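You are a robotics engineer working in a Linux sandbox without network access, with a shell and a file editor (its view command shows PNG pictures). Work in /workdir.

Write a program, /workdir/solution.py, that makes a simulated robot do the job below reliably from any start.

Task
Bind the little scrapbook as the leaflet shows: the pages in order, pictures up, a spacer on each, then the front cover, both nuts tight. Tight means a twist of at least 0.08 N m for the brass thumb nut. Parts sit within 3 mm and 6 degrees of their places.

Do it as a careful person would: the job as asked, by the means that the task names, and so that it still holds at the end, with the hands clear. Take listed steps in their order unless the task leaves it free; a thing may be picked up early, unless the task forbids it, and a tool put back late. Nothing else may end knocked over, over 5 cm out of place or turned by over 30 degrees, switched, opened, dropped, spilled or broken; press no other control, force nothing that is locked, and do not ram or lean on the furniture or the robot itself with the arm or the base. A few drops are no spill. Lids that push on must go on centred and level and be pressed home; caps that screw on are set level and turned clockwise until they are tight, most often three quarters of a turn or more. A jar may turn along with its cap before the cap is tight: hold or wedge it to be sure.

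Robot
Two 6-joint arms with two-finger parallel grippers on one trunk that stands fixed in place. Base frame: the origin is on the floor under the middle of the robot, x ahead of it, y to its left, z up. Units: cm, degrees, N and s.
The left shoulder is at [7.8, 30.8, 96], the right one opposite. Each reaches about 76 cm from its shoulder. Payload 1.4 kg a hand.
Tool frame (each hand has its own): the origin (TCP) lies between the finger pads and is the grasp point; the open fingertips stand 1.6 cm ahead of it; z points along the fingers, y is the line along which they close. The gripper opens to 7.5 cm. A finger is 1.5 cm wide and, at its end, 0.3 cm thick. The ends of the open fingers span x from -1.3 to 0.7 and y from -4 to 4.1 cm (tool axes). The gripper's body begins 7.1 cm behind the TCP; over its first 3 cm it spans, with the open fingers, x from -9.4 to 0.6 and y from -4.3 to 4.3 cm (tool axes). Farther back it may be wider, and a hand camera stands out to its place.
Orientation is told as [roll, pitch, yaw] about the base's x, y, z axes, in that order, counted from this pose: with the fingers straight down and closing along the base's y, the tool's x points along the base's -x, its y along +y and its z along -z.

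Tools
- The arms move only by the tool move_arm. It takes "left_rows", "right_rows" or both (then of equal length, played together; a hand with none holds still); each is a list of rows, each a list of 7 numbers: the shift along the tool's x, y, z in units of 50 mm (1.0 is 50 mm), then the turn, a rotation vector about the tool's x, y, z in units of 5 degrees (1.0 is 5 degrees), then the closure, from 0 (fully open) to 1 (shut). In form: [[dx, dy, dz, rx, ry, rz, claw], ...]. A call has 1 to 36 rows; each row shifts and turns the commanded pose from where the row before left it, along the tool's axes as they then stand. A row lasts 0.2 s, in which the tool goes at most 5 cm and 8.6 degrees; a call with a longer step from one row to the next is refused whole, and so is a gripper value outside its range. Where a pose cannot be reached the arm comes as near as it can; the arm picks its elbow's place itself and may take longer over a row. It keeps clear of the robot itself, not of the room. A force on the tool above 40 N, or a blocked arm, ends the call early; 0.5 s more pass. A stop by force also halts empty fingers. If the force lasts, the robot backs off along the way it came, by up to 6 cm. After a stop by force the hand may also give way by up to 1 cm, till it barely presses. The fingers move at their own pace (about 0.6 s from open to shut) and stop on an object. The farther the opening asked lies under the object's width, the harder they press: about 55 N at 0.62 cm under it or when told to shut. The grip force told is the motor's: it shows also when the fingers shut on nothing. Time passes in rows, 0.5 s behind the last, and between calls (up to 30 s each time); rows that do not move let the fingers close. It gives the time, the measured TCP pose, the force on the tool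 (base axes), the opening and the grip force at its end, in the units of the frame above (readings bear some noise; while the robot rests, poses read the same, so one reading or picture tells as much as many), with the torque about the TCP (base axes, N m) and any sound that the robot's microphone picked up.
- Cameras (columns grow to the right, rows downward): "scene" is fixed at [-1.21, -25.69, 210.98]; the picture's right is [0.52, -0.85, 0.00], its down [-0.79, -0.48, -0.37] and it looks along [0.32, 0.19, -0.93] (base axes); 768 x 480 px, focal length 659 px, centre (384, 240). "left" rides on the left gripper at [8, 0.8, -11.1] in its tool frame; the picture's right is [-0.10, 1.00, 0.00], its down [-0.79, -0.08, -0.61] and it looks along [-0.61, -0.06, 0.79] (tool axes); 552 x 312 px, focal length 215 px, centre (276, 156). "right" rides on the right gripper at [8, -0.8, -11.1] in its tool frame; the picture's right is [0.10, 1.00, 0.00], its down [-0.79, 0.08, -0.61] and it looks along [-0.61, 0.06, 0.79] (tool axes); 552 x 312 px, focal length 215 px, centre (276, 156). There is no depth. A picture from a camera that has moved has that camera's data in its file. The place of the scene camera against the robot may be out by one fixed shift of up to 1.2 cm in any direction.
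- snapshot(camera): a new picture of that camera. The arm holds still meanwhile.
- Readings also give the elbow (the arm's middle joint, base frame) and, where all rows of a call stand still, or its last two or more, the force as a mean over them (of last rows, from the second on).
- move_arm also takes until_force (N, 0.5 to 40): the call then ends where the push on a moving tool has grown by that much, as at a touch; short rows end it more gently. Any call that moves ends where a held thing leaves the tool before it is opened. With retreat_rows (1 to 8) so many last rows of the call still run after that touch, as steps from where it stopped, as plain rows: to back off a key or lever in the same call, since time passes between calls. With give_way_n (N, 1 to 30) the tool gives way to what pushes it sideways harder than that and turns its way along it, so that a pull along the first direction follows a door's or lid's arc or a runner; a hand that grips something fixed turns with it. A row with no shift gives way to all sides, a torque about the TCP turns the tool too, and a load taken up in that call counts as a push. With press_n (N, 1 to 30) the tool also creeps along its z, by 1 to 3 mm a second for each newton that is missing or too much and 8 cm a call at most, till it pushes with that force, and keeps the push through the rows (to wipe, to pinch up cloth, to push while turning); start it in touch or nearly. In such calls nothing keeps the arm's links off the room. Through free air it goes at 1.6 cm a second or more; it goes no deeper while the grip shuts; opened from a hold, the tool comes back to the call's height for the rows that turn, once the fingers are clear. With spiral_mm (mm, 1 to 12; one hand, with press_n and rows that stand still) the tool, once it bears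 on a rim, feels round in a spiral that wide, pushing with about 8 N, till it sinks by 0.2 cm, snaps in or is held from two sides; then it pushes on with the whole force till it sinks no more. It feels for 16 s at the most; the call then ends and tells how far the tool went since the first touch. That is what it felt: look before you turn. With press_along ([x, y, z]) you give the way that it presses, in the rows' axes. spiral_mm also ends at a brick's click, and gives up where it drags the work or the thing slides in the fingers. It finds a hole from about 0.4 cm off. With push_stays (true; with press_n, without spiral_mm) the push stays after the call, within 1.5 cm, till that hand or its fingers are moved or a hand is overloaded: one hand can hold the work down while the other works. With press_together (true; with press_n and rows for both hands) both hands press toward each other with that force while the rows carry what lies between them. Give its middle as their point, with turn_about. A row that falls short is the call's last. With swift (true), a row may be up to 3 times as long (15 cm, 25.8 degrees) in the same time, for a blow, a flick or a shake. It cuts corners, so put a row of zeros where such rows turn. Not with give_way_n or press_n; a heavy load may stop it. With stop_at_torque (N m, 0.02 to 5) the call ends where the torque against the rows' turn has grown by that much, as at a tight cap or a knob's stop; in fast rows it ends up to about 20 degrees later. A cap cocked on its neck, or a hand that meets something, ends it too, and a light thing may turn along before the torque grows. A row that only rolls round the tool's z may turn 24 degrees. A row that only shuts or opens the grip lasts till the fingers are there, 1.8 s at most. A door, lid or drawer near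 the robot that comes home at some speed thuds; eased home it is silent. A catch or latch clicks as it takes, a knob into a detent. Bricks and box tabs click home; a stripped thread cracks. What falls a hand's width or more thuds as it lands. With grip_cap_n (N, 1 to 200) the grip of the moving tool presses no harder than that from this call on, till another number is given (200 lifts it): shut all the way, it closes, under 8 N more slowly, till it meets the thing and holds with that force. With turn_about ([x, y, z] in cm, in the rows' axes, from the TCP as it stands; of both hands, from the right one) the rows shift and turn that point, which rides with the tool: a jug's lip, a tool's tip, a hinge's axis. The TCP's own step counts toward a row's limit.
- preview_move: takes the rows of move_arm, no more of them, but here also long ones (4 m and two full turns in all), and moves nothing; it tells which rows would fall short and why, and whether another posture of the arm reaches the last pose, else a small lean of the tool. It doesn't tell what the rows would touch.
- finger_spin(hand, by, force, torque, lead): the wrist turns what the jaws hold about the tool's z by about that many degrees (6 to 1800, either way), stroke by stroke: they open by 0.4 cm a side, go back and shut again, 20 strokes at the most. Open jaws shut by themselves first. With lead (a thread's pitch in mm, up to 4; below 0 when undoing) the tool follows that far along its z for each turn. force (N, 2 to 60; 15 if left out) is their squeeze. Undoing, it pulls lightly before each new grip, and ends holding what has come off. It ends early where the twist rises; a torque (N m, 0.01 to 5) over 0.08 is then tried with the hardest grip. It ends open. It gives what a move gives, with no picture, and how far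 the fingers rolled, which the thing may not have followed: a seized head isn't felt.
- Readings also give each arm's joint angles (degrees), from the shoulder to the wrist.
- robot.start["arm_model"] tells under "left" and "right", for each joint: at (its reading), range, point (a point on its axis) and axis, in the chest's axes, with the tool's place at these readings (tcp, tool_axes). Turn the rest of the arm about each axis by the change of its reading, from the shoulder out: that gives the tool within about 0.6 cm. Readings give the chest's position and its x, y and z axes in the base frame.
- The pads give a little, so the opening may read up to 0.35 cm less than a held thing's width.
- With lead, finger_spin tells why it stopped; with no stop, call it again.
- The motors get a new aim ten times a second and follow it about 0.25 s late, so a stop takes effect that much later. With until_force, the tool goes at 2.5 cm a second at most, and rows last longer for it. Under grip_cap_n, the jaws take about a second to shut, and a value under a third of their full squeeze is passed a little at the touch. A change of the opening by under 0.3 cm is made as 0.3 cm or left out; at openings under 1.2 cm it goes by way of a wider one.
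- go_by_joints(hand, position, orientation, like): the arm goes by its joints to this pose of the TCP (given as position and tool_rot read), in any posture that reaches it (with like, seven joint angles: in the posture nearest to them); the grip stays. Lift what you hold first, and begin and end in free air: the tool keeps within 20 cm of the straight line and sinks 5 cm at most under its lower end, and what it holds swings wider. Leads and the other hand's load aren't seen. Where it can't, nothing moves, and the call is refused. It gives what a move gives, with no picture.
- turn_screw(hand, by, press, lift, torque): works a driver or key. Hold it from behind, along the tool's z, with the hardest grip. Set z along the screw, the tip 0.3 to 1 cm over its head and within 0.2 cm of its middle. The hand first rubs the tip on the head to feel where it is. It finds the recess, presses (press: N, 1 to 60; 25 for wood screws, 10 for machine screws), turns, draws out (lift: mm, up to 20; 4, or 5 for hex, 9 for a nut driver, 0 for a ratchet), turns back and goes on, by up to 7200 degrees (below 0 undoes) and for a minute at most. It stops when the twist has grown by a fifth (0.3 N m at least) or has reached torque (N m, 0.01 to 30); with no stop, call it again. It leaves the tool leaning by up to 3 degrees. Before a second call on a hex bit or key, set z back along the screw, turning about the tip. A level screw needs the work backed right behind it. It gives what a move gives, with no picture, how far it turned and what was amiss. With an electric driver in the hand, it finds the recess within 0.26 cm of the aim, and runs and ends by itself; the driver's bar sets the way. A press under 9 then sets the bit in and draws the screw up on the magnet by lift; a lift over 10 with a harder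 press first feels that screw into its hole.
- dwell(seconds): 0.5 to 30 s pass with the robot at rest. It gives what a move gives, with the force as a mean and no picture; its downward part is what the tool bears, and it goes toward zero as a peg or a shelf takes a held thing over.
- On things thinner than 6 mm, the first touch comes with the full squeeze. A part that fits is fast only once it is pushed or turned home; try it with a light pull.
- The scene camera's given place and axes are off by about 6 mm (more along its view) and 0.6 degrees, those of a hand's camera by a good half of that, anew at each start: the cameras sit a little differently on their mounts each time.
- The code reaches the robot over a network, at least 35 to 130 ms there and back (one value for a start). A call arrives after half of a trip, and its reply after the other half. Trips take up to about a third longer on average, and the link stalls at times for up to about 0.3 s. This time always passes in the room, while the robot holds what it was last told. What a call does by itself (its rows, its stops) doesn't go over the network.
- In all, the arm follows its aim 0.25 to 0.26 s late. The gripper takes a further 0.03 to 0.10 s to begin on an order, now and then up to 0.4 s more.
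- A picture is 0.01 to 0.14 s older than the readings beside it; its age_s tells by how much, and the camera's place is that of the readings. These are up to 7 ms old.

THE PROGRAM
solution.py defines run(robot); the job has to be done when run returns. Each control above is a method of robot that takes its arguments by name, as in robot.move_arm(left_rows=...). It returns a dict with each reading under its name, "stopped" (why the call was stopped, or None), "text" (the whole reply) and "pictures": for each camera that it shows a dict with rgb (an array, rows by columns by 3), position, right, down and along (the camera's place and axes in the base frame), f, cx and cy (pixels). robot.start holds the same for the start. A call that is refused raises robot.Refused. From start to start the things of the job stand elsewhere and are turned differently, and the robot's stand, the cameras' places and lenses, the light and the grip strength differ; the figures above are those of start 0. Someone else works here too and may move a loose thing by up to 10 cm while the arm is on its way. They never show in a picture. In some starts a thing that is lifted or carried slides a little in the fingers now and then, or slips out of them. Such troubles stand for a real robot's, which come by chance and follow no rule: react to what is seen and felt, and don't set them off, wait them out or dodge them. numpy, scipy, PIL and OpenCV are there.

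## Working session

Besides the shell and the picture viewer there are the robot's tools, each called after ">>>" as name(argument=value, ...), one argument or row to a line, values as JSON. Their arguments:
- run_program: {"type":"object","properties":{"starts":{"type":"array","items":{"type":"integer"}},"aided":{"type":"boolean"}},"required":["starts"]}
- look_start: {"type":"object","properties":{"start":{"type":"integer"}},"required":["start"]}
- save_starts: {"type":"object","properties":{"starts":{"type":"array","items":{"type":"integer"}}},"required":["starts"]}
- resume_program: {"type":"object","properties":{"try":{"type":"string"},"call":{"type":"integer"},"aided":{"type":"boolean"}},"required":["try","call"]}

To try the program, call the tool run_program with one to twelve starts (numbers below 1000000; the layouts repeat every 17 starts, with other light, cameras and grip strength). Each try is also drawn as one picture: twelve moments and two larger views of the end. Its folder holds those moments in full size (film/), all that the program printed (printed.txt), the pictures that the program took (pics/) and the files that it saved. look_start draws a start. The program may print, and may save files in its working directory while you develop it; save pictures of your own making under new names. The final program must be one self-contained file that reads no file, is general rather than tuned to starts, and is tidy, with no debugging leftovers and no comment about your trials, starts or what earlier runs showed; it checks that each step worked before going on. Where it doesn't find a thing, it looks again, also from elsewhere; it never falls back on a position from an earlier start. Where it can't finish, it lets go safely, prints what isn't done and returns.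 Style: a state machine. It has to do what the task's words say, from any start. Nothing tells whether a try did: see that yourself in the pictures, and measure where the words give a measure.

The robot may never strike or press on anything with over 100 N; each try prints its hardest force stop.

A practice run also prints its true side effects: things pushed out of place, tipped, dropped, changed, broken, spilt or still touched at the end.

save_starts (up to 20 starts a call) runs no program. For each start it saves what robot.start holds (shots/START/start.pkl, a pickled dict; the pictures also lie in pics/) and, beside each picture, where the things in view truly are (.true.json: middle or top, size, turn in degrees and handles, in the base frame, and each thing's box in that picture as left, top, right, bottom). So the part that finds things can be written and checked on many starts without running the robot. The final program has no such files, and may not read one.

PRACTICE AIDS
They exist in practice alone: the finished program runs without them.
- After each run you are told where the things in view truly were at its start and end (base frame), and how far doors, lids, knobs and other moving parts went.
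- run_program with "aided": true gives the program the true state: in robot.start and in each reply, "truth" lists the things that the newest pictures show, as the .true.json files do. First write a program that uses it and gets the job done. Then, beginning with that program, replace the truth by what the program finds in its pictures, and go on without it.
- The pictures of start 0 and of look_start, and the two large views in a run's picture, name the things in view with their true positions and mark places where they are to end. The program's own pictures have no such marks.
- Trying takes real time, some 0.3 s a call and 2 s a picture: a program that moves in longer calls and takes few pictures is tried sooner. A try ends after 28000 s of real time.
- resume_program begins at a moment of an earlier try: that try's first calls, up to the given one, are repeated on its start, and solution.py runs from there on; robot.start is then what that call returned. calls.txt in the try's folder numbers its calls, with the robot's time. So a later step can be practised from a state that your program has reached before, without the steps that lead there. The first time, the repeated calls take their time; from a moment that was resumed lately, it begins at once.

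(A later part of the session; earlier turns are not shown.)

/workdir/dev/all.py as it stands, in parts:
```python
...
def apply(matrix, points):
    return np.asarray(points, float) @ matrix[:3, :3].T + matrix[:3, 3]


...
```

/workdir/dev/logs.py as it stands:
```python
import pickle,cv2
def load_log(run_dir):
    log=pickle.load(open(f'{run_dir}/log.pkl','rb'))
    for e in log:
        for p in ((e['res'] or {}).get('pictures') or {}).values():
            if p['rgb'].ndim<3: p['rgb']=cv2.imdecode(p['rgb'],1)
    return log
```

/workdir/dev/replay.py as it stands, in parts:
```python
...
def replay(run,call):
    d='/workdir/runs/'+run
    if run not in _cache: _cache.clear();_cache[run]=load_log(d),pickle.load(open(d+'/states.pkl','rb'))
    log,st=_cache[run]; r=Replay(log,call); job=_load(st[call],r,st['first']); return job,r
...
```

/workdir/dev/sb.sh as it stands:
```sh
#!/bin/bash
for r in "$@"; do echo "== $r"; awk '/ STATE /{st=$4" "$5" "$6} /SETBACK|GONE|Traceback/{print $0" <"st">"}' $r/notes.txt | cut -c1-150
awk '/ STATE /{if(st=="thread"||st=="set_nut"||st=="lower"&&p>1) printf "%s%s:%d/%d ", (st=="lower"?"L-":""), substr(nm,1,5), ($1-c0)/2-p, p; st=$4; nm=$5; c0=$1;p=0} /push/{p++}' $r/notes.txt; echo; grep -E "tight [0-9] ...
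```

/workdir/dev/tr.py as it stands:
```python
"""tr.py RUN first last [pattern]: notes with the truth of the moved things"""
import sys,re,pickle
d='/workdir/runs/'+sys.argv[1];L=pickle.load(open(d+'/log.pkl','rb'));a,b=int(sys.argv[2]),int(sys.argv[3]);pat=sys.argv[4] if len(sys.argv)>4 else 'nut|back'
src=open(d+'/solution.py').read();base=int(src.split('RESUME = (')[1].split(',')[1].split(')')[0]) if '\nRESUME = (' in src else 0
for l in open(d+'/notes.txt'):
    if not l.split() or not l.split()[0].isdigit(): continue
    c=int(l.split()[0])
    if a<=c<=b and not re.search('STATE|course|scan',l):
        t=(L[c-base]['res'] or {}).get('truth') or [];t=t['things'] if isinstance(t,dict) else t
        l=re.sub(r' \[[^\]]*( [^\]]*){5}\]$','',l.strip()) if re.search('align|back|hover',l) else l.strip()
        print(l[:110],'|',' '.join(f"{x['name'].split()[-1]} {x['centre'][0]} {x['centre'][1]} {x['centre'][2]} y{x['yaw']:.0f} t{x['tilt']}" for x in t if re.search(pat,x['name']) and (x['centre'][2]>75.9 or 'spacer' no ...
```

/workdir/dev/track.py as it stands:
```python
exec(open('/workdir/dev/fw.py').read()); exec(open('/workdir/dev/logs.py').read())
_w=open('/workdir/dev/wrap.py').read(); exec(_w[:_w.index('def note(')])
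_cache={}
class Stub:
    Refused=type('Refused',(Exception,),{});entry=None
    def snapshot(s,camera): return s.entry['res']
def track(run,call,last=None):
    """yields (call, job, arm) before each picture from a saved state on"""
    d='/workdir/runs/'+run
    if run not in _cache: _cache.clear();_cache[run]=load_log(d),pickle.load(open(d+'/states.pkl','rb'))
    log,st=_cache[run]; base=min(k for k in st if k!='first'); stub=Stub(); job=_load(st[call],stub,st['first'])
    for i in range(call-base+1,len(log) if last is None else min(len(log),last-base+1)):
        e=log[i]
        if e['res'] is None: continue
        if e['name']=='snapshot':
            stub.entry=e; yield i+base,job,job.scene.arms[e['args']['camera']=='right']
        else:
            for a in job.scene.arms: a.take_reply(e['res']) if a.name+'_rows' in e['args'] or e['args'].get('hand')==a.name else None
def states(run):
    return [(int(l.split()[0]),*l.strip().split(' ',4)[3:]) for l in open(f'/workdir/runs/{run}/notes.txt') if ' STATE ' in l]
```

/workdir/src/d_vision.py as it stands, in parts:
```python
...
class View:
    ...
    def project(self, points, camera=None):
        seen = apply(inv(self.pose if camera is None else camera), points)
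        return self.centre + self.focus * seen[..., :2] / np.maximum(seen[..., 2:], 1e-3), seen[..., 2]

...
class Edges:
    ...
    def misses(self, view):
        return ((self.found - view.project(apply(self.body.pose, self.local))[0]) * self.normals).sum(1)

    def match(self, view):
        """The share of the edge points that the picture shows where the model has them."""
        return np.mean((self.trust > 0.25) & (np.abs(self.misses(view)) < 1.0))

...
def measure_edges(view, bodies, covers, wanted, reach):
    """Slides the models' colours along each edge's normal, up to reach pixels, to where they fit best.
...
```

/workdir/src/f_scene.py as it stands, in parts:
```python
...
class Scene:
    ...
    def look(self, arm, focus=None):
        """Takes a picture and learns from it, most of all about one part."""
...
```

>>> run_program(
  starts=[200026,200028,200038,200034],
  aided=true,
)

```text
start 200026: the program ran to its end; ended at 1019 s after 553 calls; force stops 0; side effects: none; picture: runs/030_start200026/film.png
truly, at the start (base frame, cm): blue scrapbook page middle [42.0, 5.0, 75.7], turned -90.0 degrees; grey spacer strip middle [41.5, -23.5, 75.5], turned -90.0 degrees; yellow scrapbook page middle [51.2, 19.5, 75.7], turned -90.0 degrees; grey spacer strip middle [41.5, -29.0, 75.5], turned -90.0 degrees; green scrapbook page middle [51.2, 5.0, 75.7], turned -90.0 degrees; grey spacer strip middle [41.5, -34.5, 75.5], turned -90.0 degrees; pink scrapbook page middle [42.0, 19.5, 75.7], turned -90.0 degrees; grey spacer strip middle [41.5, -40.0, 75.5], turned -90.0 degrees; scrapbook front middle [51.2, -26.6, 75.6], turned -90.0 degrees; brass thumb nut middle [50.5, -40.5, 74.9], turned -34.0 degrees; brass thumb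 nut middle [50.5, -46.1, 74.9], turned 117.0 degrees; scrapbook back middle [49.5, -10.1, 77.1], turned -90.0 degrees; green craft board middle [47.0, -10.0, 74.6], turned -90.0 degrees; scrapbook leaflet middle [74.7, -5.5, 86.8], turned -91.0 degrees
truly, at the end (base frame, cm): blue scrapbook page middle [49.5, -10.0, 76.0], turned -91.0 degrees; grey spacer strip middle [49.5, -5.3, 76.1], turned -91.0 degrees; yellow scrapbook page middle [49.4, -10.0, 76.5], turned -90.0 degrees; grey spacer strip middle [49.5, -5.3, 76.6], turned -90.0 degrees; green scrapbook page middle [49.5, -10.0, 77.0], turned -89.0 degrees; grey spacer strip middle [49.4, -5.3, 77.1], turned -90.0 degrees; pink scrapbook page middle [49.4, -10.0, 77.6], turned -90.0 degrees; grey spacer strip middle [49.4, -5.3, 77.7], turned 89.0 degrees; scrapbook front middle [49.5, -10.0, 78.0], turned -90.0 degrees; brass thumb nut middle [51.3, -5.3, 78.8], turned 48.0 degrees; brass thumb nut middle [47.7, -5.3, 78.8], turned -151.0 degrees; orange t-shirt middle [61.1, 48.7, 77.3], its own corners (two of the hem, then the upper outer ends) [[53.8, 48.7, 73.6], [61.0, 50.1, 73.6], [66.4, 39.4, 73.6], [56.2, 57.1, 73.6]], the middle of its top edge [69.0, 47.7, 74.2], 19% lying open; green craft board middle [47.0, -10.0, 74.6], turned -90.0 degrees; scrapbook back middle [49.5, -10.0, 77.1], turned -90.0 degrees
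The scrapbook is bound.
real 1454 sim 1019.4 calls 554 todo 0 setbacks 1

start 200028: the program ran to its end; ended at 1277 s after 689 calls; force stops 0; side effects: none; picture: runs/030_start200028/film.png
truly, at the start (base frame, cm): blue scrapbook page middle [42.0, 20.0, 75.7], turned -90.0 degrees; grey spacer strip middle [41.5, -8.5, 75.5], turned -90.0 degrees; yellow scrapbook page middle [51.2, 34.5, 75.7], turned -90.0 degrees; grey spacer strip middle [41.5, -14.0, 75.5], turned -90.0 degrees; green scrapbook page middle [51.2, 20.0, 75.7], turned -90.0 degrees; grey spacer strip middle [41.5, -19.5, 75.5], turned -90.0 degrees; pink scrapbook page middle [42.0, 34.5, 75.7], turned -90.0 degrees; grey spacer strip middle [41.5, -25.0, 75.5], turned -90.0 degrees; scrapbook front middle [51.2, -11.6, 75.6], turned -90.0 degrees; brass thumb nut middle [53.0, -25.9, 74.9], turned -46.0 degrees; brass thumb nut middle [52.3, -32.6, 74.9], turned -14.0 degrees; green craft board middle [47.0, 5.0, 74.6], turned -90.0 degrees; scrapbook back middle [49.5, 4.9, 77.1], turned -90.0 degrees
truly, at the end (base frame, cm): blue scrapbook page middle [49.4, 4.9, 76.0], turned -90.0 degrees; yellow scrapbook page middle [49.5, 5.0, 76.5], turned -90.0 degrees; green scrapbook page middle [49.4, 5.0, 77.0], turned -90.0 degrees; pink scrapbook page middle [49.4, 5.0, 77.6], turned -90.0 degrees; scrapbook front middle [49.4, 5.0, 78.0], turned -90.0 degrees; brass thumb nut middle [51.3, 9.7, 78.8], turned -1.0 degrees; brass thumb nut middle [47.7, 9.7, 78.8], turned 47.0 degrees; green craft board middle [47.0, 5.0, 74.6], turned -90.0 degrees; scrapbook back middle [49.5, 4.9, 77.1], turned -90.0 degrees; orange t-shirt middle [61.1, 63.7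, 77.3], its own corners (two of the hem, then the upper outer ends) [[53.8, 63.7, 73.6], [61.0, 65.1, 73.6], [66.4, 54.4, 73.6], [56.2, 72.1, 73.6]], the middle of its top edge [69.0, 62.7, 74.2], 19% lying open
The scrapbook is bound.
real 2111 sim 1276.6 calls 690 todo 0 setbacks 3

start 200038: the program ran to its end; ended at 1095 s after 601 calls; force stops 0; side effects: none; picture: runs/030_start200038/film.png
truly, at the start (base frame, cm): blue scrapbook page middle [42.0, 15.0, 75.7], turned -90.0 degrees; grey spacer strip middle [41.5, -13.5, 75.5], turned -90.0 degrees; yellow scrapbook page middle [51.2, 29.5, 75.7], turned -90.0 degrees; grey spacer strip middle [41.5, -19.0, 75.5], turned -90.0 degrees; green scrapbook page middle [51.2, 15.0, 75.7], turned -90.0 degrees; grey spacer strip middle [41.5, -24.5, 75.5], turned -90.0 degrees; pink scrapbook page middle [42.0, 29.5, 75.7], turned -90.0 degrees; grey spacer strip middle [41.5, -30.0, 75.5], turned -90.0 degrees; scrapbook front middle [51.2, -16.6, 75.6], turned -90.0 degrees; brass thumb nut middle [51.2, -27.5, 74.9], turned -90.0 degrees; brass thumb nut middle [51.2, -32.5, 74.9], turned -90.0 degrees; scrapbook back middle [49.5, -0.1, 77.1], turned -90.0 degrees; green craft board middle [47.0, 0.0, 74.6], turned -90.0 degrees
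truly, at the end (base frame, cm): blue scrapbook page middle [49.6, 0.0, 76.0], turned -89.0 degrees; yellow scrapbook page middle [49.5, 0.0, 76.5], turned -89.0 degrees; green scrapbook page middle [49.5, 0.0, 77.0], turned -90.0 degrees; pink scrapbook page middle [49.5, 0.0, 77.6], turned -89.0 degrees; scrapbook front middle [49.5, 0.0, 78.0], turned -89.0 degrees; brass thumb nut middle [51.3, 4.7, 78.8], turned -37.0 degrees; brass thumb nut middle [47.7, 4.7, 78.8], turned -118.0 degrees; orange t-shirt middle [61.1, 58.7, 77.3], its own corners (two of the hem, then the upper outer ends) [[53.8, 58.7, 73.6], [61.0, 60.1, 73.6], [66.4, 49.4, 73.6], [56.2, 67.1, 73.6]], the middle of its top edge [69.0, 57.7, 74.2], 19% lying open; green craft board middle [47.0, 0.0, 74.6], turned -90.0 degrees; scrapbook back middle [49.5, 0.0, 77.1], turned -90.0 degrees
The scrapbook is bound.
real 1519 sim 1095.0 calls 602 todo 0 setbacks 3

start 200034: the program ran to its end; ended at 986 s after 563 calls; force stops 0; side effects: none; picture: runs/030_start200034/film.png
truly, at the start (base frame, cm): blue scrapbook page middle [32.0, 20.0, 75.7], turned -90.0 degrees; grey spacer strip middle [31.5, -8.5, 75.5], turned -90.0 degrees; yellow scrapbook page middle [41.2, 34.5, 75.7], turned -90.0 degrees; grey spacer strip middle [31.5, -14.0, 75.5], turned -90.0 degrees; green scrapbook page middle [41.2, 20.0, 75.7], turned -90.0 degrees; grey spacer strip middle [31.5, -19.5, 75.5], turned -90.0 degrees; pink scrapbook page middle [32.0, 34.5, 75.7], turned -90.0 degrees; grey spacer strip middle [31.5, -25.0, 75.5], turned -90.0 degrees; scrapbook front middle [41.2, -11.6, 75.6], turned -90.0 degrees; brass thumb nut middle [41.2, -22.5, 74.9], turned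 -90.0 degrees; brass thumb nut middle [42.7, -30.7, 74.9], turned -43.0 degrees; scrapbook back middle [39.5, 4.9, 77.1], turned -90.0 degrees; green craft board middle [37.0, 5.0, 74.6], turned -90.0 degrees; orange t-shirt middle [51.1, 63.7, 77.3], its own corners (two of the hem, then the upper outer ends) [[43.8, 63.7, 73.6], [51.0, 65.1, 73.6], [56.4, 54.4, 73.6], [46.2, 72.1, 73.6]], the middle of its top edge [59.0, 62.8, 74.2], 19% lying open
truly, at the end (base frame, cm): blue scrapbook page middle [26.9, 8.9, 75.0], turned 95.0 degrees; grey spacer strip middle [27.3, 4.3, 75.6], turned 96.0 degrees; yellow scrapbook page middle [26.9, 9.0, 75.5], turned 95.0 degrees; grey spacer strip middle [27.3, 4.3, 75.1], turned 95.0 degrees; green scrapbook page middle [26.9, 9.0, 76.0], turned 95.0 degrees; grey spacer strip middle [27.3, 4.3, 76.1], turned 95.0 degrees; pink scrapbook page middle [26.9, 9.0, 76.6], turned 95.0 degrees; grey spacer strip middle [27.3, 4.3, 76.7], turned 96.0 degrees; scrapbook front middle [26.9, 9.0, 77.0], turned 95.0 degrees; brass thumb nut middle [25.6, 4.1, 77.8], turned -173.0 degrees; brass thumb nut middle [29.2, 4.5, 78.3], turned -89.0 degrees; scrapbook back middle [26.9, 9.0, 76.1], turned 96.0 degrees; green craft board middle [37.0, 5.0, 74.6], turned -90.0 degrees; orange t-shirt middle [51.1, 63.7, 77.3], its own corners (two of the hem, then the upper outer ends) [[43.8, 63.7, 73.6], [51.0, 65.1, 73.6], [56.4, 54.4, 73.6], [46.2, 72.1, 73.6]], the middle of its top edge [59.0, 62.8, 74.2], 19% lying open
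Giving up: the right arm stopped: out of reach.
Not done: nut, retightening, squaring
real 1502 sim 986.2 calls 564 todo 3 setbacks 19
```

```bash
cd /workdir && dev/sb.sh runs/030* | cut -c1-170
```

```text
== runs/030_start200026
239 371s SETBACK the pink page does not lie on the stack <check_seat pink page>
blue:4/1 space:4/1 yello:4/1 space:4/1 green:7/3 space:2/1 pink:2/1 space:3/1 front:4/1 nut:2/1 nut:5/1 
tight 14;tight 13;tight 1;pinch 5.73;
== runs/030_start200028
219 322s SETBACK the pink page does not lie on the stack <check_seat pink page>
321 483s SETBACK the pink page does not go on the posts <thread pink page>
542 946s SETBACK the nut does not lie as it seemed to <pick nut >
553 969s GONE nut 0.00 [0.48 -17.22 -0.54 38.86 2.03 2.50] <inspect nut >
blue:2/1 space:1/1 yello:3/2 space:3/1 green:4/1 space:5/1 pink:4/1 pink:24/16 pink:4/3 space:6/3 front:2/2 nut:7/1 nut:1/1 
tight 13;tight 13;tight 1;pinch 5.75;
== runs/030_start200034
174 247s SETBACK the spacer is not seen in the hand <thread spacer >
187 264s SETBACK the spacer is not seen in the hand <thread spacer >
214 301s SETBACK the spacer is not seen in the hand <thread spacer >
486 807s SETBACK the nut is not seen in the hand <set_nut nut >
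512 886s SETBACK the nut does not lie as it seemed to <pick nut >
537 966s SETBACK the right arm stopped: out of reach <find nut >
539 967s SETBACK the right arm stopped: out of reach <recover nut >
541 969s SETBACK the right arm stopped: out of reach <recover nut >
543 970s SETBACK the right arm stopped: out of reach <recover nut >
545 972s SETBACK the right arm stopped: out of reach <recover nut >
547 974s SETBACK the right arm stopped: out of reach <recover nut >
549 975s SETBACK the right arm stopped: out of reach <recover nut >
551 977s SETBACK the right arm stopped: out of reach <recover nut >
553 978s SETBACK the right arm stopped: out of reach <recover nut >
555 980s SETBACK the right arm stopped: out of reach <recover nut >
557 982s SETBACK the right arm stopped: out of reach <recover nut >
559 983s SETBACK the right arm stopped: out of reach <recover nut >
561 985s SETBACK the right arm stopped: out of reach <recover nut >
563 986s SETBACK the right arm stopped: out of reach <recover nut >
blue:3/1 space:2/1 yello:2/1 space:3/1 green:3/1 space:2/0 space:3/0 space:8/2 space:1/1 pink:3/1 space:1/2 front:1/1 nut:4/1 nut:9/2 
tight 13;
== runs/030_start200038
87 135s SETBACK the left hand has lost its hold <carry yellow page>
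275 408s SETBACK the right hand has lost its hold <carry front cover>
441 758s SETBACK the nut is not seen in the hand <carry nut >
blue:3/1 space:3/1 yello:2/1 space:2/1 green:3/3 space:1/1 pink:2/1 space:3/1 front:3/1 nut:1/1 nut:2/1 
tight 13;tight 13;tight 1;pinch 5.75;
```

```bash
cd /workdir && python3 dev/tr.py 030_start200034 446 540 "nut|back" | sed 's/\b0\././g' | cut -c1-175 | head -60
```

```text
446 747s grip right carry [-.21 -.12 2.10 -43.11 164.67 3.80] 1.63 4.03 | nut 41.3 9.7 78.8 y1 t0 nut 42.7 -30.7 74.9 y-43 t0 back 39.6 4.9 77.1 y-90 t0
449 750s merit 1.00 1.10 | nut 41.3 9.7 78.8 y1 t0 nut 42.7 -30.7 74.9 y-43 t0 back 39.6 4.9 77.1 y-90 t0
451 754s hover [-.46 -.00 -.28] .85 | nut 41.3 9.7 78.8 y1 t0 nut 42.7 -30.7 74.9 y-43 t0 back 39.6 4.9 77.1 y-90 t0
453 757s hover [-.16 .01 -.06] .86 | nut 41.3 9.7 78.8 y1 t0 nut 42.7 -30.7 74.9 y-43 t0 back 39.6 4.9 77.1 y-90 t0
455 760s hover [.08 .07 .03] .91 | nut 41.3 9.7 78.8 y1 t0 nut 42.7 -30.7 74.9 y-43 t0 back 39.6 4.9 77.1 y-90 t0
457 762s down [-.04 .01 -.12] .89 | nut 41.3 9.7 78.8 y1 t0 nut 42.7 -30.7 74.9 y-43 t0 back 39.6 4.9 77.1 y-90 t0
459 764s shut 1.52 31.20 [3.20 -40.37 -1.01 .01 .11 -.00] .76 | nut 41.3 9.7 78.8 y1 t0 nut 42.7 -30.6 74.9 y-43 t0 back 39.6 4.9 77.1 y-90 t0
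461 766s lifted 1.52 [-.04 -.01 -.07 .08 .09 .44] .68 | nut 41.3 9.7 78.8 y1 t0 nut 42.1 -30.6 76.3 y-43 t1 back 39.6 4.9 77.1 y-90 t0
466 775s holes [-.16 .07 4.41] .00 .76 .70 | nut 41.3 9.7 78.8 y1 t0 nut 37.6 9.7 80.3 y73 t0 back 39.6 4.9 77.1 y-90 t0
468 779s holes [-.01 -.26 3.72] .00 .82 .10 | nut 41.3 9.7 78.8 y1 t0 nut 37.8 9.3 79.6 y73 t0 back 39.6 4.9 77.1 y-90 t0
470 782s holes [.00 -.17 3.97] .00 .73 .50 | nut 41.3 9.7 78.8 y1 t0 nut 37.8 9.4 79.9 y79 t0 back 39.6 4.9 77.1 y-90 t0
472 786s holes [.12 -.08 4.00] .00 .73 .10 | nut 41.3 9.7 78.8 y1 t0 nut 37.9 9.5 79.9 y79 t0 back 39.6 4.9 77.1 y-90 t0
474 789s holes [-.06 -.11 3.92] .00 .48 -.80 | nut 41.3 9.7 78.8 y1 t0 nut 37.7 9.5 79.7 y82 t0 back 39.6 4.9 77.1 y-90 t0
476 792s holes [-.03 -.10 4.00] .00 .48 .10 | nut 41.3 9.7 78.8 y1 t0 nut 37.7 9.5 79.8 y82 t0 back 39.6 4.9 77.1 y-90 t0
478 795s holes [.04 .08 4.12] .00 .43 -.30 | nut 41.3 9.7 78.8 y1 t0 nut 37.8 9.7 79.9 y82 t0 back 39.6 4.9 77.1 y-90 t0
480 799s holes [-.08 -.04 4.03] .00 .48 .10 | nut 41.3 9.7 78.8 y1 t0 nut 37.7 9.6 79.8 y82 t0 back 39.6 4.9 77.1 y-90 t0
480 799s push 1.26 [.00 .00 .00] | nut 41.3 9.7 78.8 y1 t0 nut 37.7 9.6 79.8 y82 t0 back 39.6 4.9 77.1 y-90 t0
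482 801s holes [-.04 .09 3.68] .00 .13 4.40 | nut 41.4 9.7 78.8 y1 t0 nut 37.8 9.7 79.3 y84 t0 back 39.5 5.0 77.1 y-90 t0
482 801s push .60 [.00 .00 .00] | nut 41.4 9.7 78.8 y1 t0 nut 37.8 9.7 79.3 y84 t0 back 39.5 5.0 77.1 y-90 t0
484 803s holes [-.04 .09 3.68] .00 .13 6.10 | nut 41.4 9.7 78.8 y1 t0 nut 37.8 9.7 79.3 y84 t0 back 39.5 5.0 77.1 y-90 t0
484 803s holes [-.24 .21 3.42] .00 .13 6.10 | nut 41.4 9.7 78.8 y1 t0 nut 37.8 9.7 79.3 y84 t0 back 39.5 5.0 77.1 y-90 t0
486 807s SETBACK the nut is not seen in the hand | nut 41.5 9.4 79.1 y0 t1 nut 37.9 9.4 79.7 y84 t1 back 39.6 4.6 77.5 y-90 t1
487 810s holes [-.08 .06 3.87] .00 .00 .40 | nut 41.5 9.4 79.1 y0 t1 nut 37.9 9.4 79.6 y84 t1 back 39.6 4.6 77.5 y-90 t1
490 812s set down 3.30 [-10.52 -5.99 -.92 -.09 2.17 -59.72] | nut 41.7 9.7 81.5 y0 t1 nut 38.1 9.7 82.0 y84 t1 back 39.9 5.0 79.8 y-90 t1
502 845s FOUND nut .78 [-9.81 -6.06 .19 54.23 63.75 7.67] 83.45 19 | nut 25.6 4.1 77.8 y-173 t0 nut 29.2 4.5 78.3 y-89 t0 back 26.9 9.0 76.1 y96 t0
502 845s FOUND nut .76 [-9.85 -6.02 .30 77.12 39.52 45.01] 83.65 19 | nut 25.6 4.1 77.8 y-173 t0 nut 29.2 4.5 78.3 y-89 t0 back 26.9 9.0 76.1 y96 t0
509 878s grip right set_down [.06 .96 1.30 97.79 -103.96 39.76] 1.63 4.03 | nut 25.6 4.1 77.8 y-173 t0 nut 29.2 4.5 78.3 y-89 t0 back 26.9 9.0 76.1 y96 t0
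512 886s merit .42 .47 | nut 25.6 4.1 77.8 y-173 t0 nut 29.2 4.5 78.3 y-89 t0 back 26.9 9.0 76.1 y96 t0
512 886s SETBACK the nut does not lie as it seemed to | nut 25.6 4.1 77.8 y-173 t0 nut 29.2 4.5 78.3 y-89 t0 back 26.9 9.0 76.1 y96 t0
537 966s SETBACK the right arm stopped: out of reach | nut 25.6 4.1 77.8 y-173 t0 nut 29.2 4.5 78.3 y-89 t0 back 26.9 9.0 76.1 y96 t0
539 967s SETBACK the right arm stopped: out of reach | nut 25.6 4.1 77.8 y-173 t0 nut 29.2 4.5 78.3 y-89 t0 back 26.9 9.0 76.1 y96 t0
```

```bash
cd /workdir && python3 dev/ov.py 030_start200034 "[466,470,474,480,482,486]" 5 3 "(225,105,335,205)" 2>&1 | sed 's/np.float64//g' | cut -c1-4,100-400
```

```text
466 pink page': (0.5), 'front cover': (0.85), 'spacer': (0.85), 'nut': (0.76)} [ 0.04 -0.09  0.   -0.14 -0.11  0.19] [ -1.96   0.07   4.41   0.19  -0.11 115.6 ]
470 ink page': (0.62), 'front cover': (0.89), 'spacer': (0.77), 'nut': (0.73)} [ 0.05 -0.09  0.   -0.14 -0.11  0.08] [ -1.8   -0.17   3.97  -0.31  -0.   115.24]
474 ge': (0.08), 'pink page': (0.54), 'front cover': (0.89), 'spacer': (0.62), 'nut': (0.48)} [ 0.05 -0.09  0.   -0.14 -0.11  0.02] [ -1.86  -0.11   3.92   0.12   0.31 115.12]
480 ge': (0.42), 'pink page': (0.64), 'front cover': (0.88), 'spacer': (0.62), 'nut': (0.48)} [ 0.05 -0.09  0.   -0.14 -0.11 -0.03] [ -1.88  -0.04   4.03   0.26   0.02 115.31]
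482 age': (0.15), 'pink page': (0.82), 'front cover': (0.82), 'spacer': (0.62), 'nut': (0.13)} [ 0.06 -0.08  0.   -0.14 -0.11 -0.  ] [ -1.84   0.09   3.68   0.2   -0.39 115.27]
486 page': (0.15), 'pink page': (0.75), 'front cover': (0.4), 'spacer': (0.77), 'nut': (0.0)} [ 0.06 -0.08  0.   -0.14 -0.11 -0.04] [ -1.89  -0.06   3.8    0.34   0.35 115.01]
```

View /workdir/v/a.png

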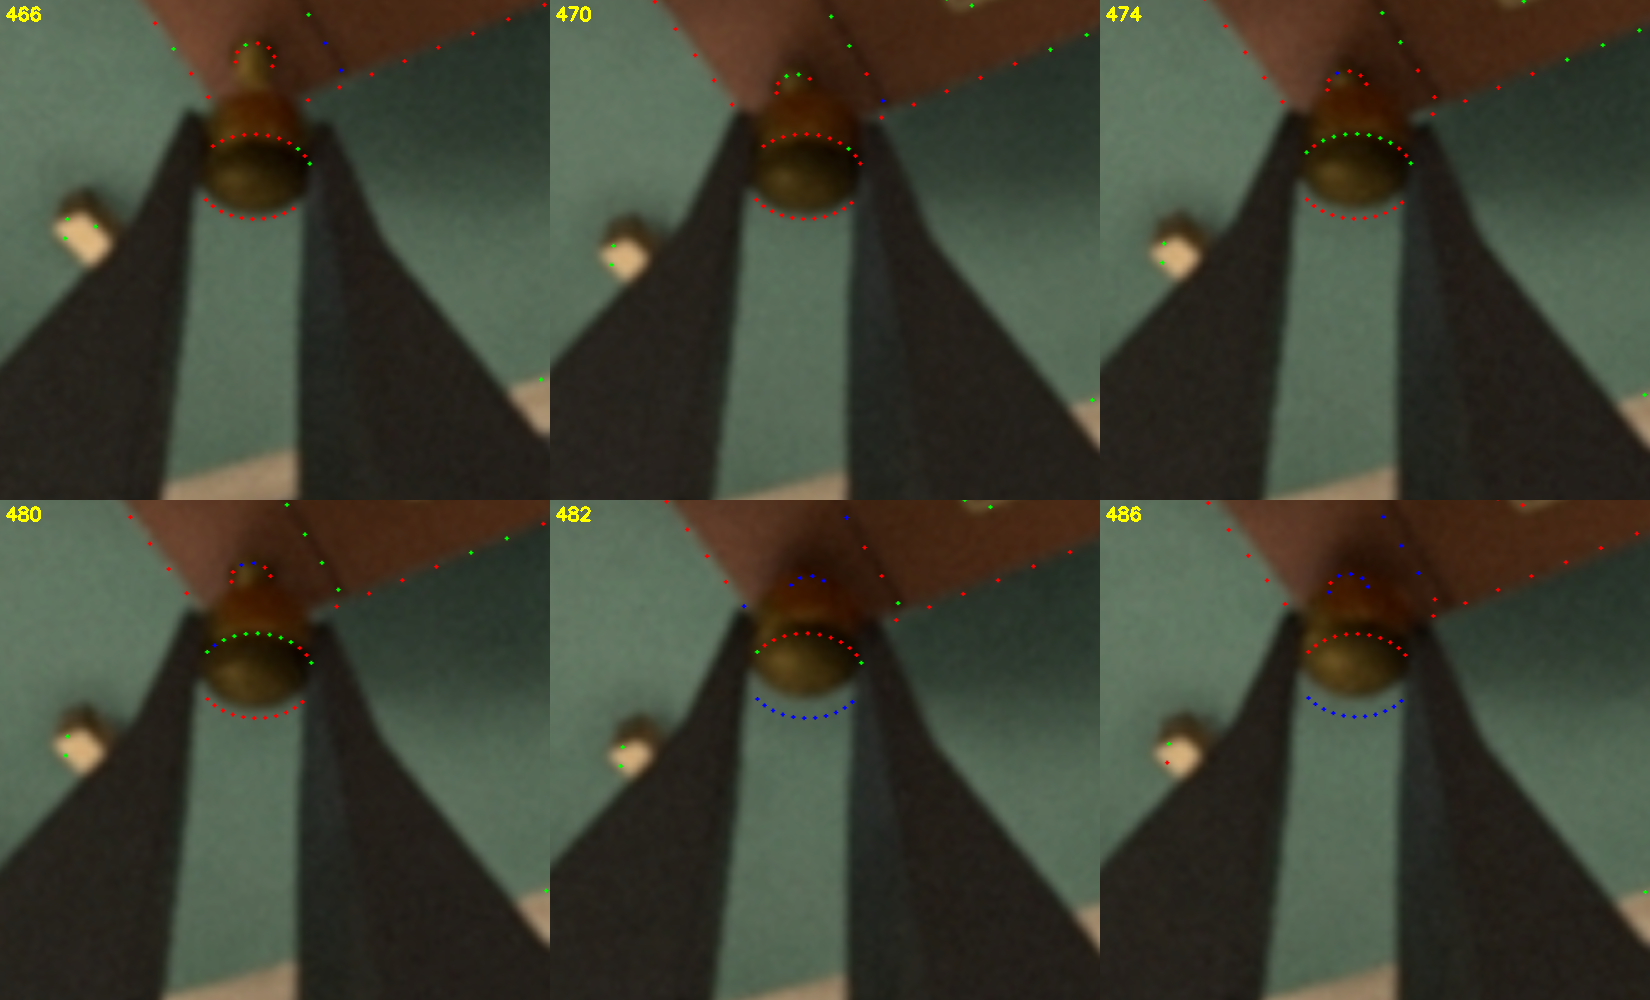

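```bash
cd /workdir && python3 - <<'E'
exec(open('dev/logs.py').read())
import pickle
L=pickle.load(open('runs/030_start200034/log.pkl','rb'))
for c in (535,536,537,538,539):
    e=L[c];r=e['res'];print(c,e['name'],len(e['args'].get('right_rows',[])),r.get('right_position'),r.get('right_joint angles'),r['text'][:420] if c in(537,539) else '')
E
python3 dev/tr.py 030_start200028 200 262 pink | sed 's/\b0\././g' | cut -c1-150 | head -34
```

```text
535 move_arm 7 [19.0, 21.98, 88.49] [75.9, 48.7, 0.0, 58.2, 47.2, 91.3, 5.8] 
536 snapshot 0 None None 
537 move_arm 22 [19.02, 22.22, 88.43] [75.9, 48.8, 0.0, 58.3, 46.5, 91.4, 6.0] time_s: 965.6
left_position: [31.81, 36.87, 94.72]
left_tool_rot: [-0.7, -14.7, 1.1]
left_contact_force: [-0.6, -0.2, -0.6]
left_wrist_torque: [0.02, -0.04, 0.0]
left_width: 7.47
left_finger_force: 0.0
left_joint angles: [-15.3, -4.4, 0.0, 115.5, 54.8, 85.7, -13.8]
left_elbow: [6.0, 29.98, 122.28]
right_position: [19.02, 22.22, 88.43]
right_tool_rot: [1.6, -26.4, 69.3]
right_contact_force: [0.6, 0.3, 0.3]
right_wrist
538 move_arm 1 [19.02, 22.22, 88.43] [75.9, 48.8, 0.0, 58.3, 46.5, 91.4, 6.0] 
539 move_arm 1 [19.01, 22.21, 88.42] [75.9, 48.8, 0.0, 58.3, 46.5, 91.4, 6.0] time_s: 967.2
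left_position: [31.81, 36.87, 94.72]
left_tool_rot: [-0.7, -14.7, 1.1]
left_contact_force: [-0.8, 0.0, 0.2]
left_wrist_torque: [0.0, -0.02, 0.02]
left_width: 7.47
left_finger_force: 0.1
left_joint angles: [-15.3, -4.4, 0.0, 115.4, 54.8, 85.7, -13.8]
left_elbow: [6.0, 29.98, 122.28]
right_position: [19.01, 22.21, 88.42]
right_tool_rot: [1.6, -26.3, 69.3]
right_contact_force: [0.4, -0.2, 0.8]
right_wrist_
201 295s shut 5.58 11.60 [-7.59 29.52 .03 -.17 -.20 .63] 1.00 | page 42.0 34.5 75.7 y-89 t0
201 295s holes [-7.48 29.50 .09] .01 1.00 .90 | page 42.0 34.5 75.7 y-89 t0
203 297s lifted 5.58 [.00 .18 -.26 .47 .20 -.15] .98 | page 41.3 34.3 77.0 y-89 t2
208 305s holes [-.27 -.32 3.97] .00 .98 .30 | page 49.2 4.7 79.7 y-90 t1
210 310s holes [.11 .06 3.83] .00 1.00 1.20 | page 49.7 5.1 79.5 y-90 t1
212 313s holes [-.13 .04 3.63] .02 1.00 .30 | page 49.4 5.1 79.4 y-90 t1
214 316s holes [-.03 -.01 3.88] .00 .99 1.00 | page 49.5 5.0 79.6 y-90 t1
214 316s push 1.28 [.00 .00 .00] | page 49.5 5.0 79.6 y-90 t1
216 318s holes [-.03 .00 2.74] .01 .91 .10 | page 49.5 5.1 78.5 y-90 t1
216 318s holes [-.03 .00 2.74] .01 .91 .10 | page 49.5 5.1 78.5 y-90 t1
219 322s FOLLOWED pink page .64 .95 [-.10 .05 .69 .07 .01 .01] | page 49.5 5.1 77.9 y-90 t4
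219 322s holes [-.09 .10 2.61] .06 .95 -.30 | page 49.5 5.1 77.9 y-90 t4
219 322s SETBACK the pink page does not lie on the stack | page 49.5 5.1 77.9 y-90 t4
225 330s FOUND pink page 1.00 [-.05 .02 2.54 3.42 -.12 .38] 3.30 12 | page 49.5 5.1 77.9 y-90 t4
225 330s FOLLOWED green page .15 .82 [-.01 .00 -.00 -.00 -.00 .00] | page 49.5 5.1 77.9 y-90 t4
225 330s holes [-.05 .02 2.55] .01 1.00 -.70 | page 49.5 5.1 77.9 y-90 t4
225 330s grip left carry [-.00 .30 1.56 121.35 121.35 -11.98] 5.60 7.50 | page 49.5 5.1 77.9 y-90 t4
228 336s FOLLOWED pink page .55 .97 [.63 .10 .21 .01 -.00 -.01] | page 49.5 5.1 77.9 y-90 t4
228 336s merit .97 1.07 | page 49.5 5.1 77.9 y-90 t4
230 343s hover [.03 -.04 .11] .91 | page 49.5 5.1 77.9 y-90 t4
232 345s down [.06 -.10 -.31] .93 | page 49.5 5.1 77.9 y-90 t4
234 347s down [.10 -.15 .03] .92 | page 49.5 5.1 77.9 y-90 t4
236 350s shut 5.58 10.60 [.44 .09 2.67 4.09 .45 .43] .91 | page 49.4 5.1 77.9 y-89 t4
236 350s holes [.44 .09 2.67] .03 .91 .30 | page 49.4 5.1 77.9 y-89 t4
238 352s lifted 5.58 [.01 .32 -.36 .32 -.23 -.10] 1.00 | page 49.3 5.2 78.8 y-89 t4
243 358s holes [-.07 -.00 3.95] .00 .98 .30 | page 48.8 5.0 79.7 y-90 t1
243 358s push 1.35 [.00 .00 .00] | page 48.8 5.0 79.7 y-90 t1
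245 361s holes [-.00 -.03 3.55] .00 .99 7.50 | page 48.9 5.0 79.3 y-90 t1
247 364s holes [-.03 .05 3.92] .01 .95 .80 | page 48.9 5.1 79.6 y-90 t1
247 364s push 1.32 [.00 .00 .00] | page 48.9 5.1 79.6 y-90 t1
249 368s holes [-.07 .08 3.55] .01 .98 6.20 | page 48.9 5.1 79.2 y-90 t1
251 372s holes [-.12 .08 3.64] .01 .99 .50 | page 48.8 5.1 79.3 y-90 t1
253 376s holes [-.05 -.02 3.84] .01 .97 .30 | page 48.9 5.0 79.5 y-90 t1
253 376s push 1.24 [.00 .00 .00] | page 48.9 5.0 79.5 y-90 t1
```

```bash
cd /workdir && python3 - <<'E'
import pickle,glob,re,collections
L=pickle.load(open('runs/030_start200034/log.pkl','rb'))
for c in (537,539):
    t=L[c]['res']['text'];print(c,L[c]['res']['stopped'],[l for l in t.splitlines() if not re.match(r'(left|right|time|chest)[_ ]',l) or 'reach' in l])
cnt=collections.Counter()
for r in glob.glob('runs/029*')+glob.glob('runs/030*'):
    for e in pickle.load(open(r+'/log.pkl','rb')):
        if e['res'] and e['name']!='snapshot':
            for l in e['res']['text'].splitlines():
                if not re.match(r'(left|right|time|chest)[_ ]',l): cnt[e['name'],re.sub(r'-?[\d.]+','#',l)[:230]]+=1
        elif e.get('refused'): cnt['REF',e['refused'][:200]]+=1
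for k,v in cnt.most_common(14): print(v,k)
E
```

```text
537 None ["right hand out of reach, approached as far as the arm can: row 1 (row 1: the arm would meet the robot's body; short by 1.1 cm and 1.0 degrees)"]
539 None ["right hand out of reach, approached as far as the arm can: row 1 (row 1: the arm would meet the robot's body; short by 2.0 cm and 1.0 degrees)"]
20 ('move_arm', 'stopped in row # (right hand): the torque grew by the amount asked; the commanded pose is now the measured one')
17 ('move_arm', 'stopped in row # (left hand): the torque grew by the amount asked; the commanded pose is now the measured one')
1 ('move_arm', 'stopped in row # (left hand): the held thing left the tool; the commanded pose is now the measured one')
1 ('move_arm', 'stopped in row # (right hand): the held thing left the tool; the commanded pose is now the measured one')
```

```bash
cd /workdir && cat dev/t37.py | cut -c1-200; cat > dev/t46.py <<'E'
exec(open('/workdir/dev/replay.py').read())
# signed ring misses (outward positive) for near and far arcs of the crown, held and on the post
for run in sys.argv[1:]:
    S=states(run);acc={}
    picks=[(k,s) for k,s,nm in S if nm=='nut' and s=='set_nut']+[(k,s) for k,s,nm in S if nm=='nut' and s=='regrip'][::6]
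    for k,s in picks:
        for n,(c,job,arm) in enumerate(track(run,k)):
            sc=job.scene
            try: view=sc.look(arm,job.part)
            except Setback: break
            e=measure_edges(view,sc.bodies,sc.covers,[job.part],3)
            if e:
                e=e[0];uv=view.project(apply(job.part.pose,e.local))[0];cen=view.project(apply(job.part.pose,Z))[0]
                out=np.sign(((uv-cen)*e.normals).sum(1));m=e.misses(view)*out;ok=e.trust>.25
                near=(uv-cen)[:,1]<0;d=np.linalg.norm(job.part.middle-view.eye)/view.focus
                if (ok&near).sum()>3 and (ok&~near).sum()>3: acc.setdefault(s,[]).append((np.median(m[ok&near])*d,np.median(m[ok&~near])*d))
            break
    print(run[-6:],{s:(len(v),np.round(np.median(np.sum(v,1))/2,3).item(),np.round(np.std(np.sum(v,1))/2,3).item()) for s,v in acc.items()},flush=True)
E
(OMP_NUM_THREADS=1 python3 dev/t46.py runs_dummy 2>/dev/null; OMP_NUM_THREADS=1 python3 dev/t46.py 029_start200022 029_start200023 029_start200029 029_start200032 > v/a.txt & OMP_NUM_THREADS=1 python3 dev/t46.py 030_start200026 030_start200028 030_start200034 030_start200038 > v/b.txt; wait); cat v/a.txt v/b.txt
```

```text
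"""estimate minus truth of the held nut while it is lined up"""
import sys,re,pickle,numpy as np
np.set_printoptions(precision=2,suppress=True,linewidth=200)
for run in sys.argv[1:]:
    d='/workdir/runs/'+run;L=pickle.load(open(d+'/log.pkl','rb'));st=None;seq=[];board=None
    if '\nRESUME' in open(d+'/solution.py').read(): continue
    for e in L:
        for x in (e['res'] or {}).get('truth') or []:
            if 'board' in x['name'] and board is None: board=np.array(x['centre'])
    def flush():
        if seq:
            s=np.array(seq);print(run,int(s[0,0]),'n',len(s),'first',s[:2,1:].mean(0),'last',s[-3:,1:].mean(0));seq.clear()
    for l in open(d+'/notes.txt'):
        w=l.split()
        if len(w)>3 and w[2]=='STATE': flush();st=w[3]
        elif len(w)>3 and w[2]=='holes' and st=='set_nut':
            est=np.array([float(x) for x in re.search(r'\[(.*?)\]',l).group(1).split()])
            T=[np.array(x['centre']) for x in L[int(w[0])]['res'].get('truth') or [] if 'nut' in x['name']]
            if not T: continue
            t=max(T,key=lambda t:t[2])-np.r_[board[:2]+(2.5,4.69),75.4+.55]
            t[0]-=1.8*np.sign(t[0]);seq.append([int(w[0]),*(est-t)])
    flush()
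200022 {'set_nut': (2, -0.057, 0.012), 'regrip': (5, -0.035, 0.008)}
200023 {'set_nut': (2, -0.023, 0.014), 'regrip': (7, -0.001, 0.005)}
200029 {'set_nut': (2, -0.013, 0.018), 'regrip': (5, -0.022, 0.015)}
200032 {'set_nut': (2, -0.023, 0.0), 'regrip': (7, -0.004, 0.006)}
200026 {'set_nut': (2, -0.048, 0.009), 'regrip': (5, -0.01, 0.025)}
200028 {'set_nut': (2, 0.008, 0.0), 'regrip': (5, -0.032, 0.013)}
200034 {'set_nut': (2, -0.073, 0.012), 'regrip': (3, -0.082, 0.033)}
200038 {'set_nut': (2, -0.038, 0.026), 'regrip': (5, -0.015, 0.008)}
```

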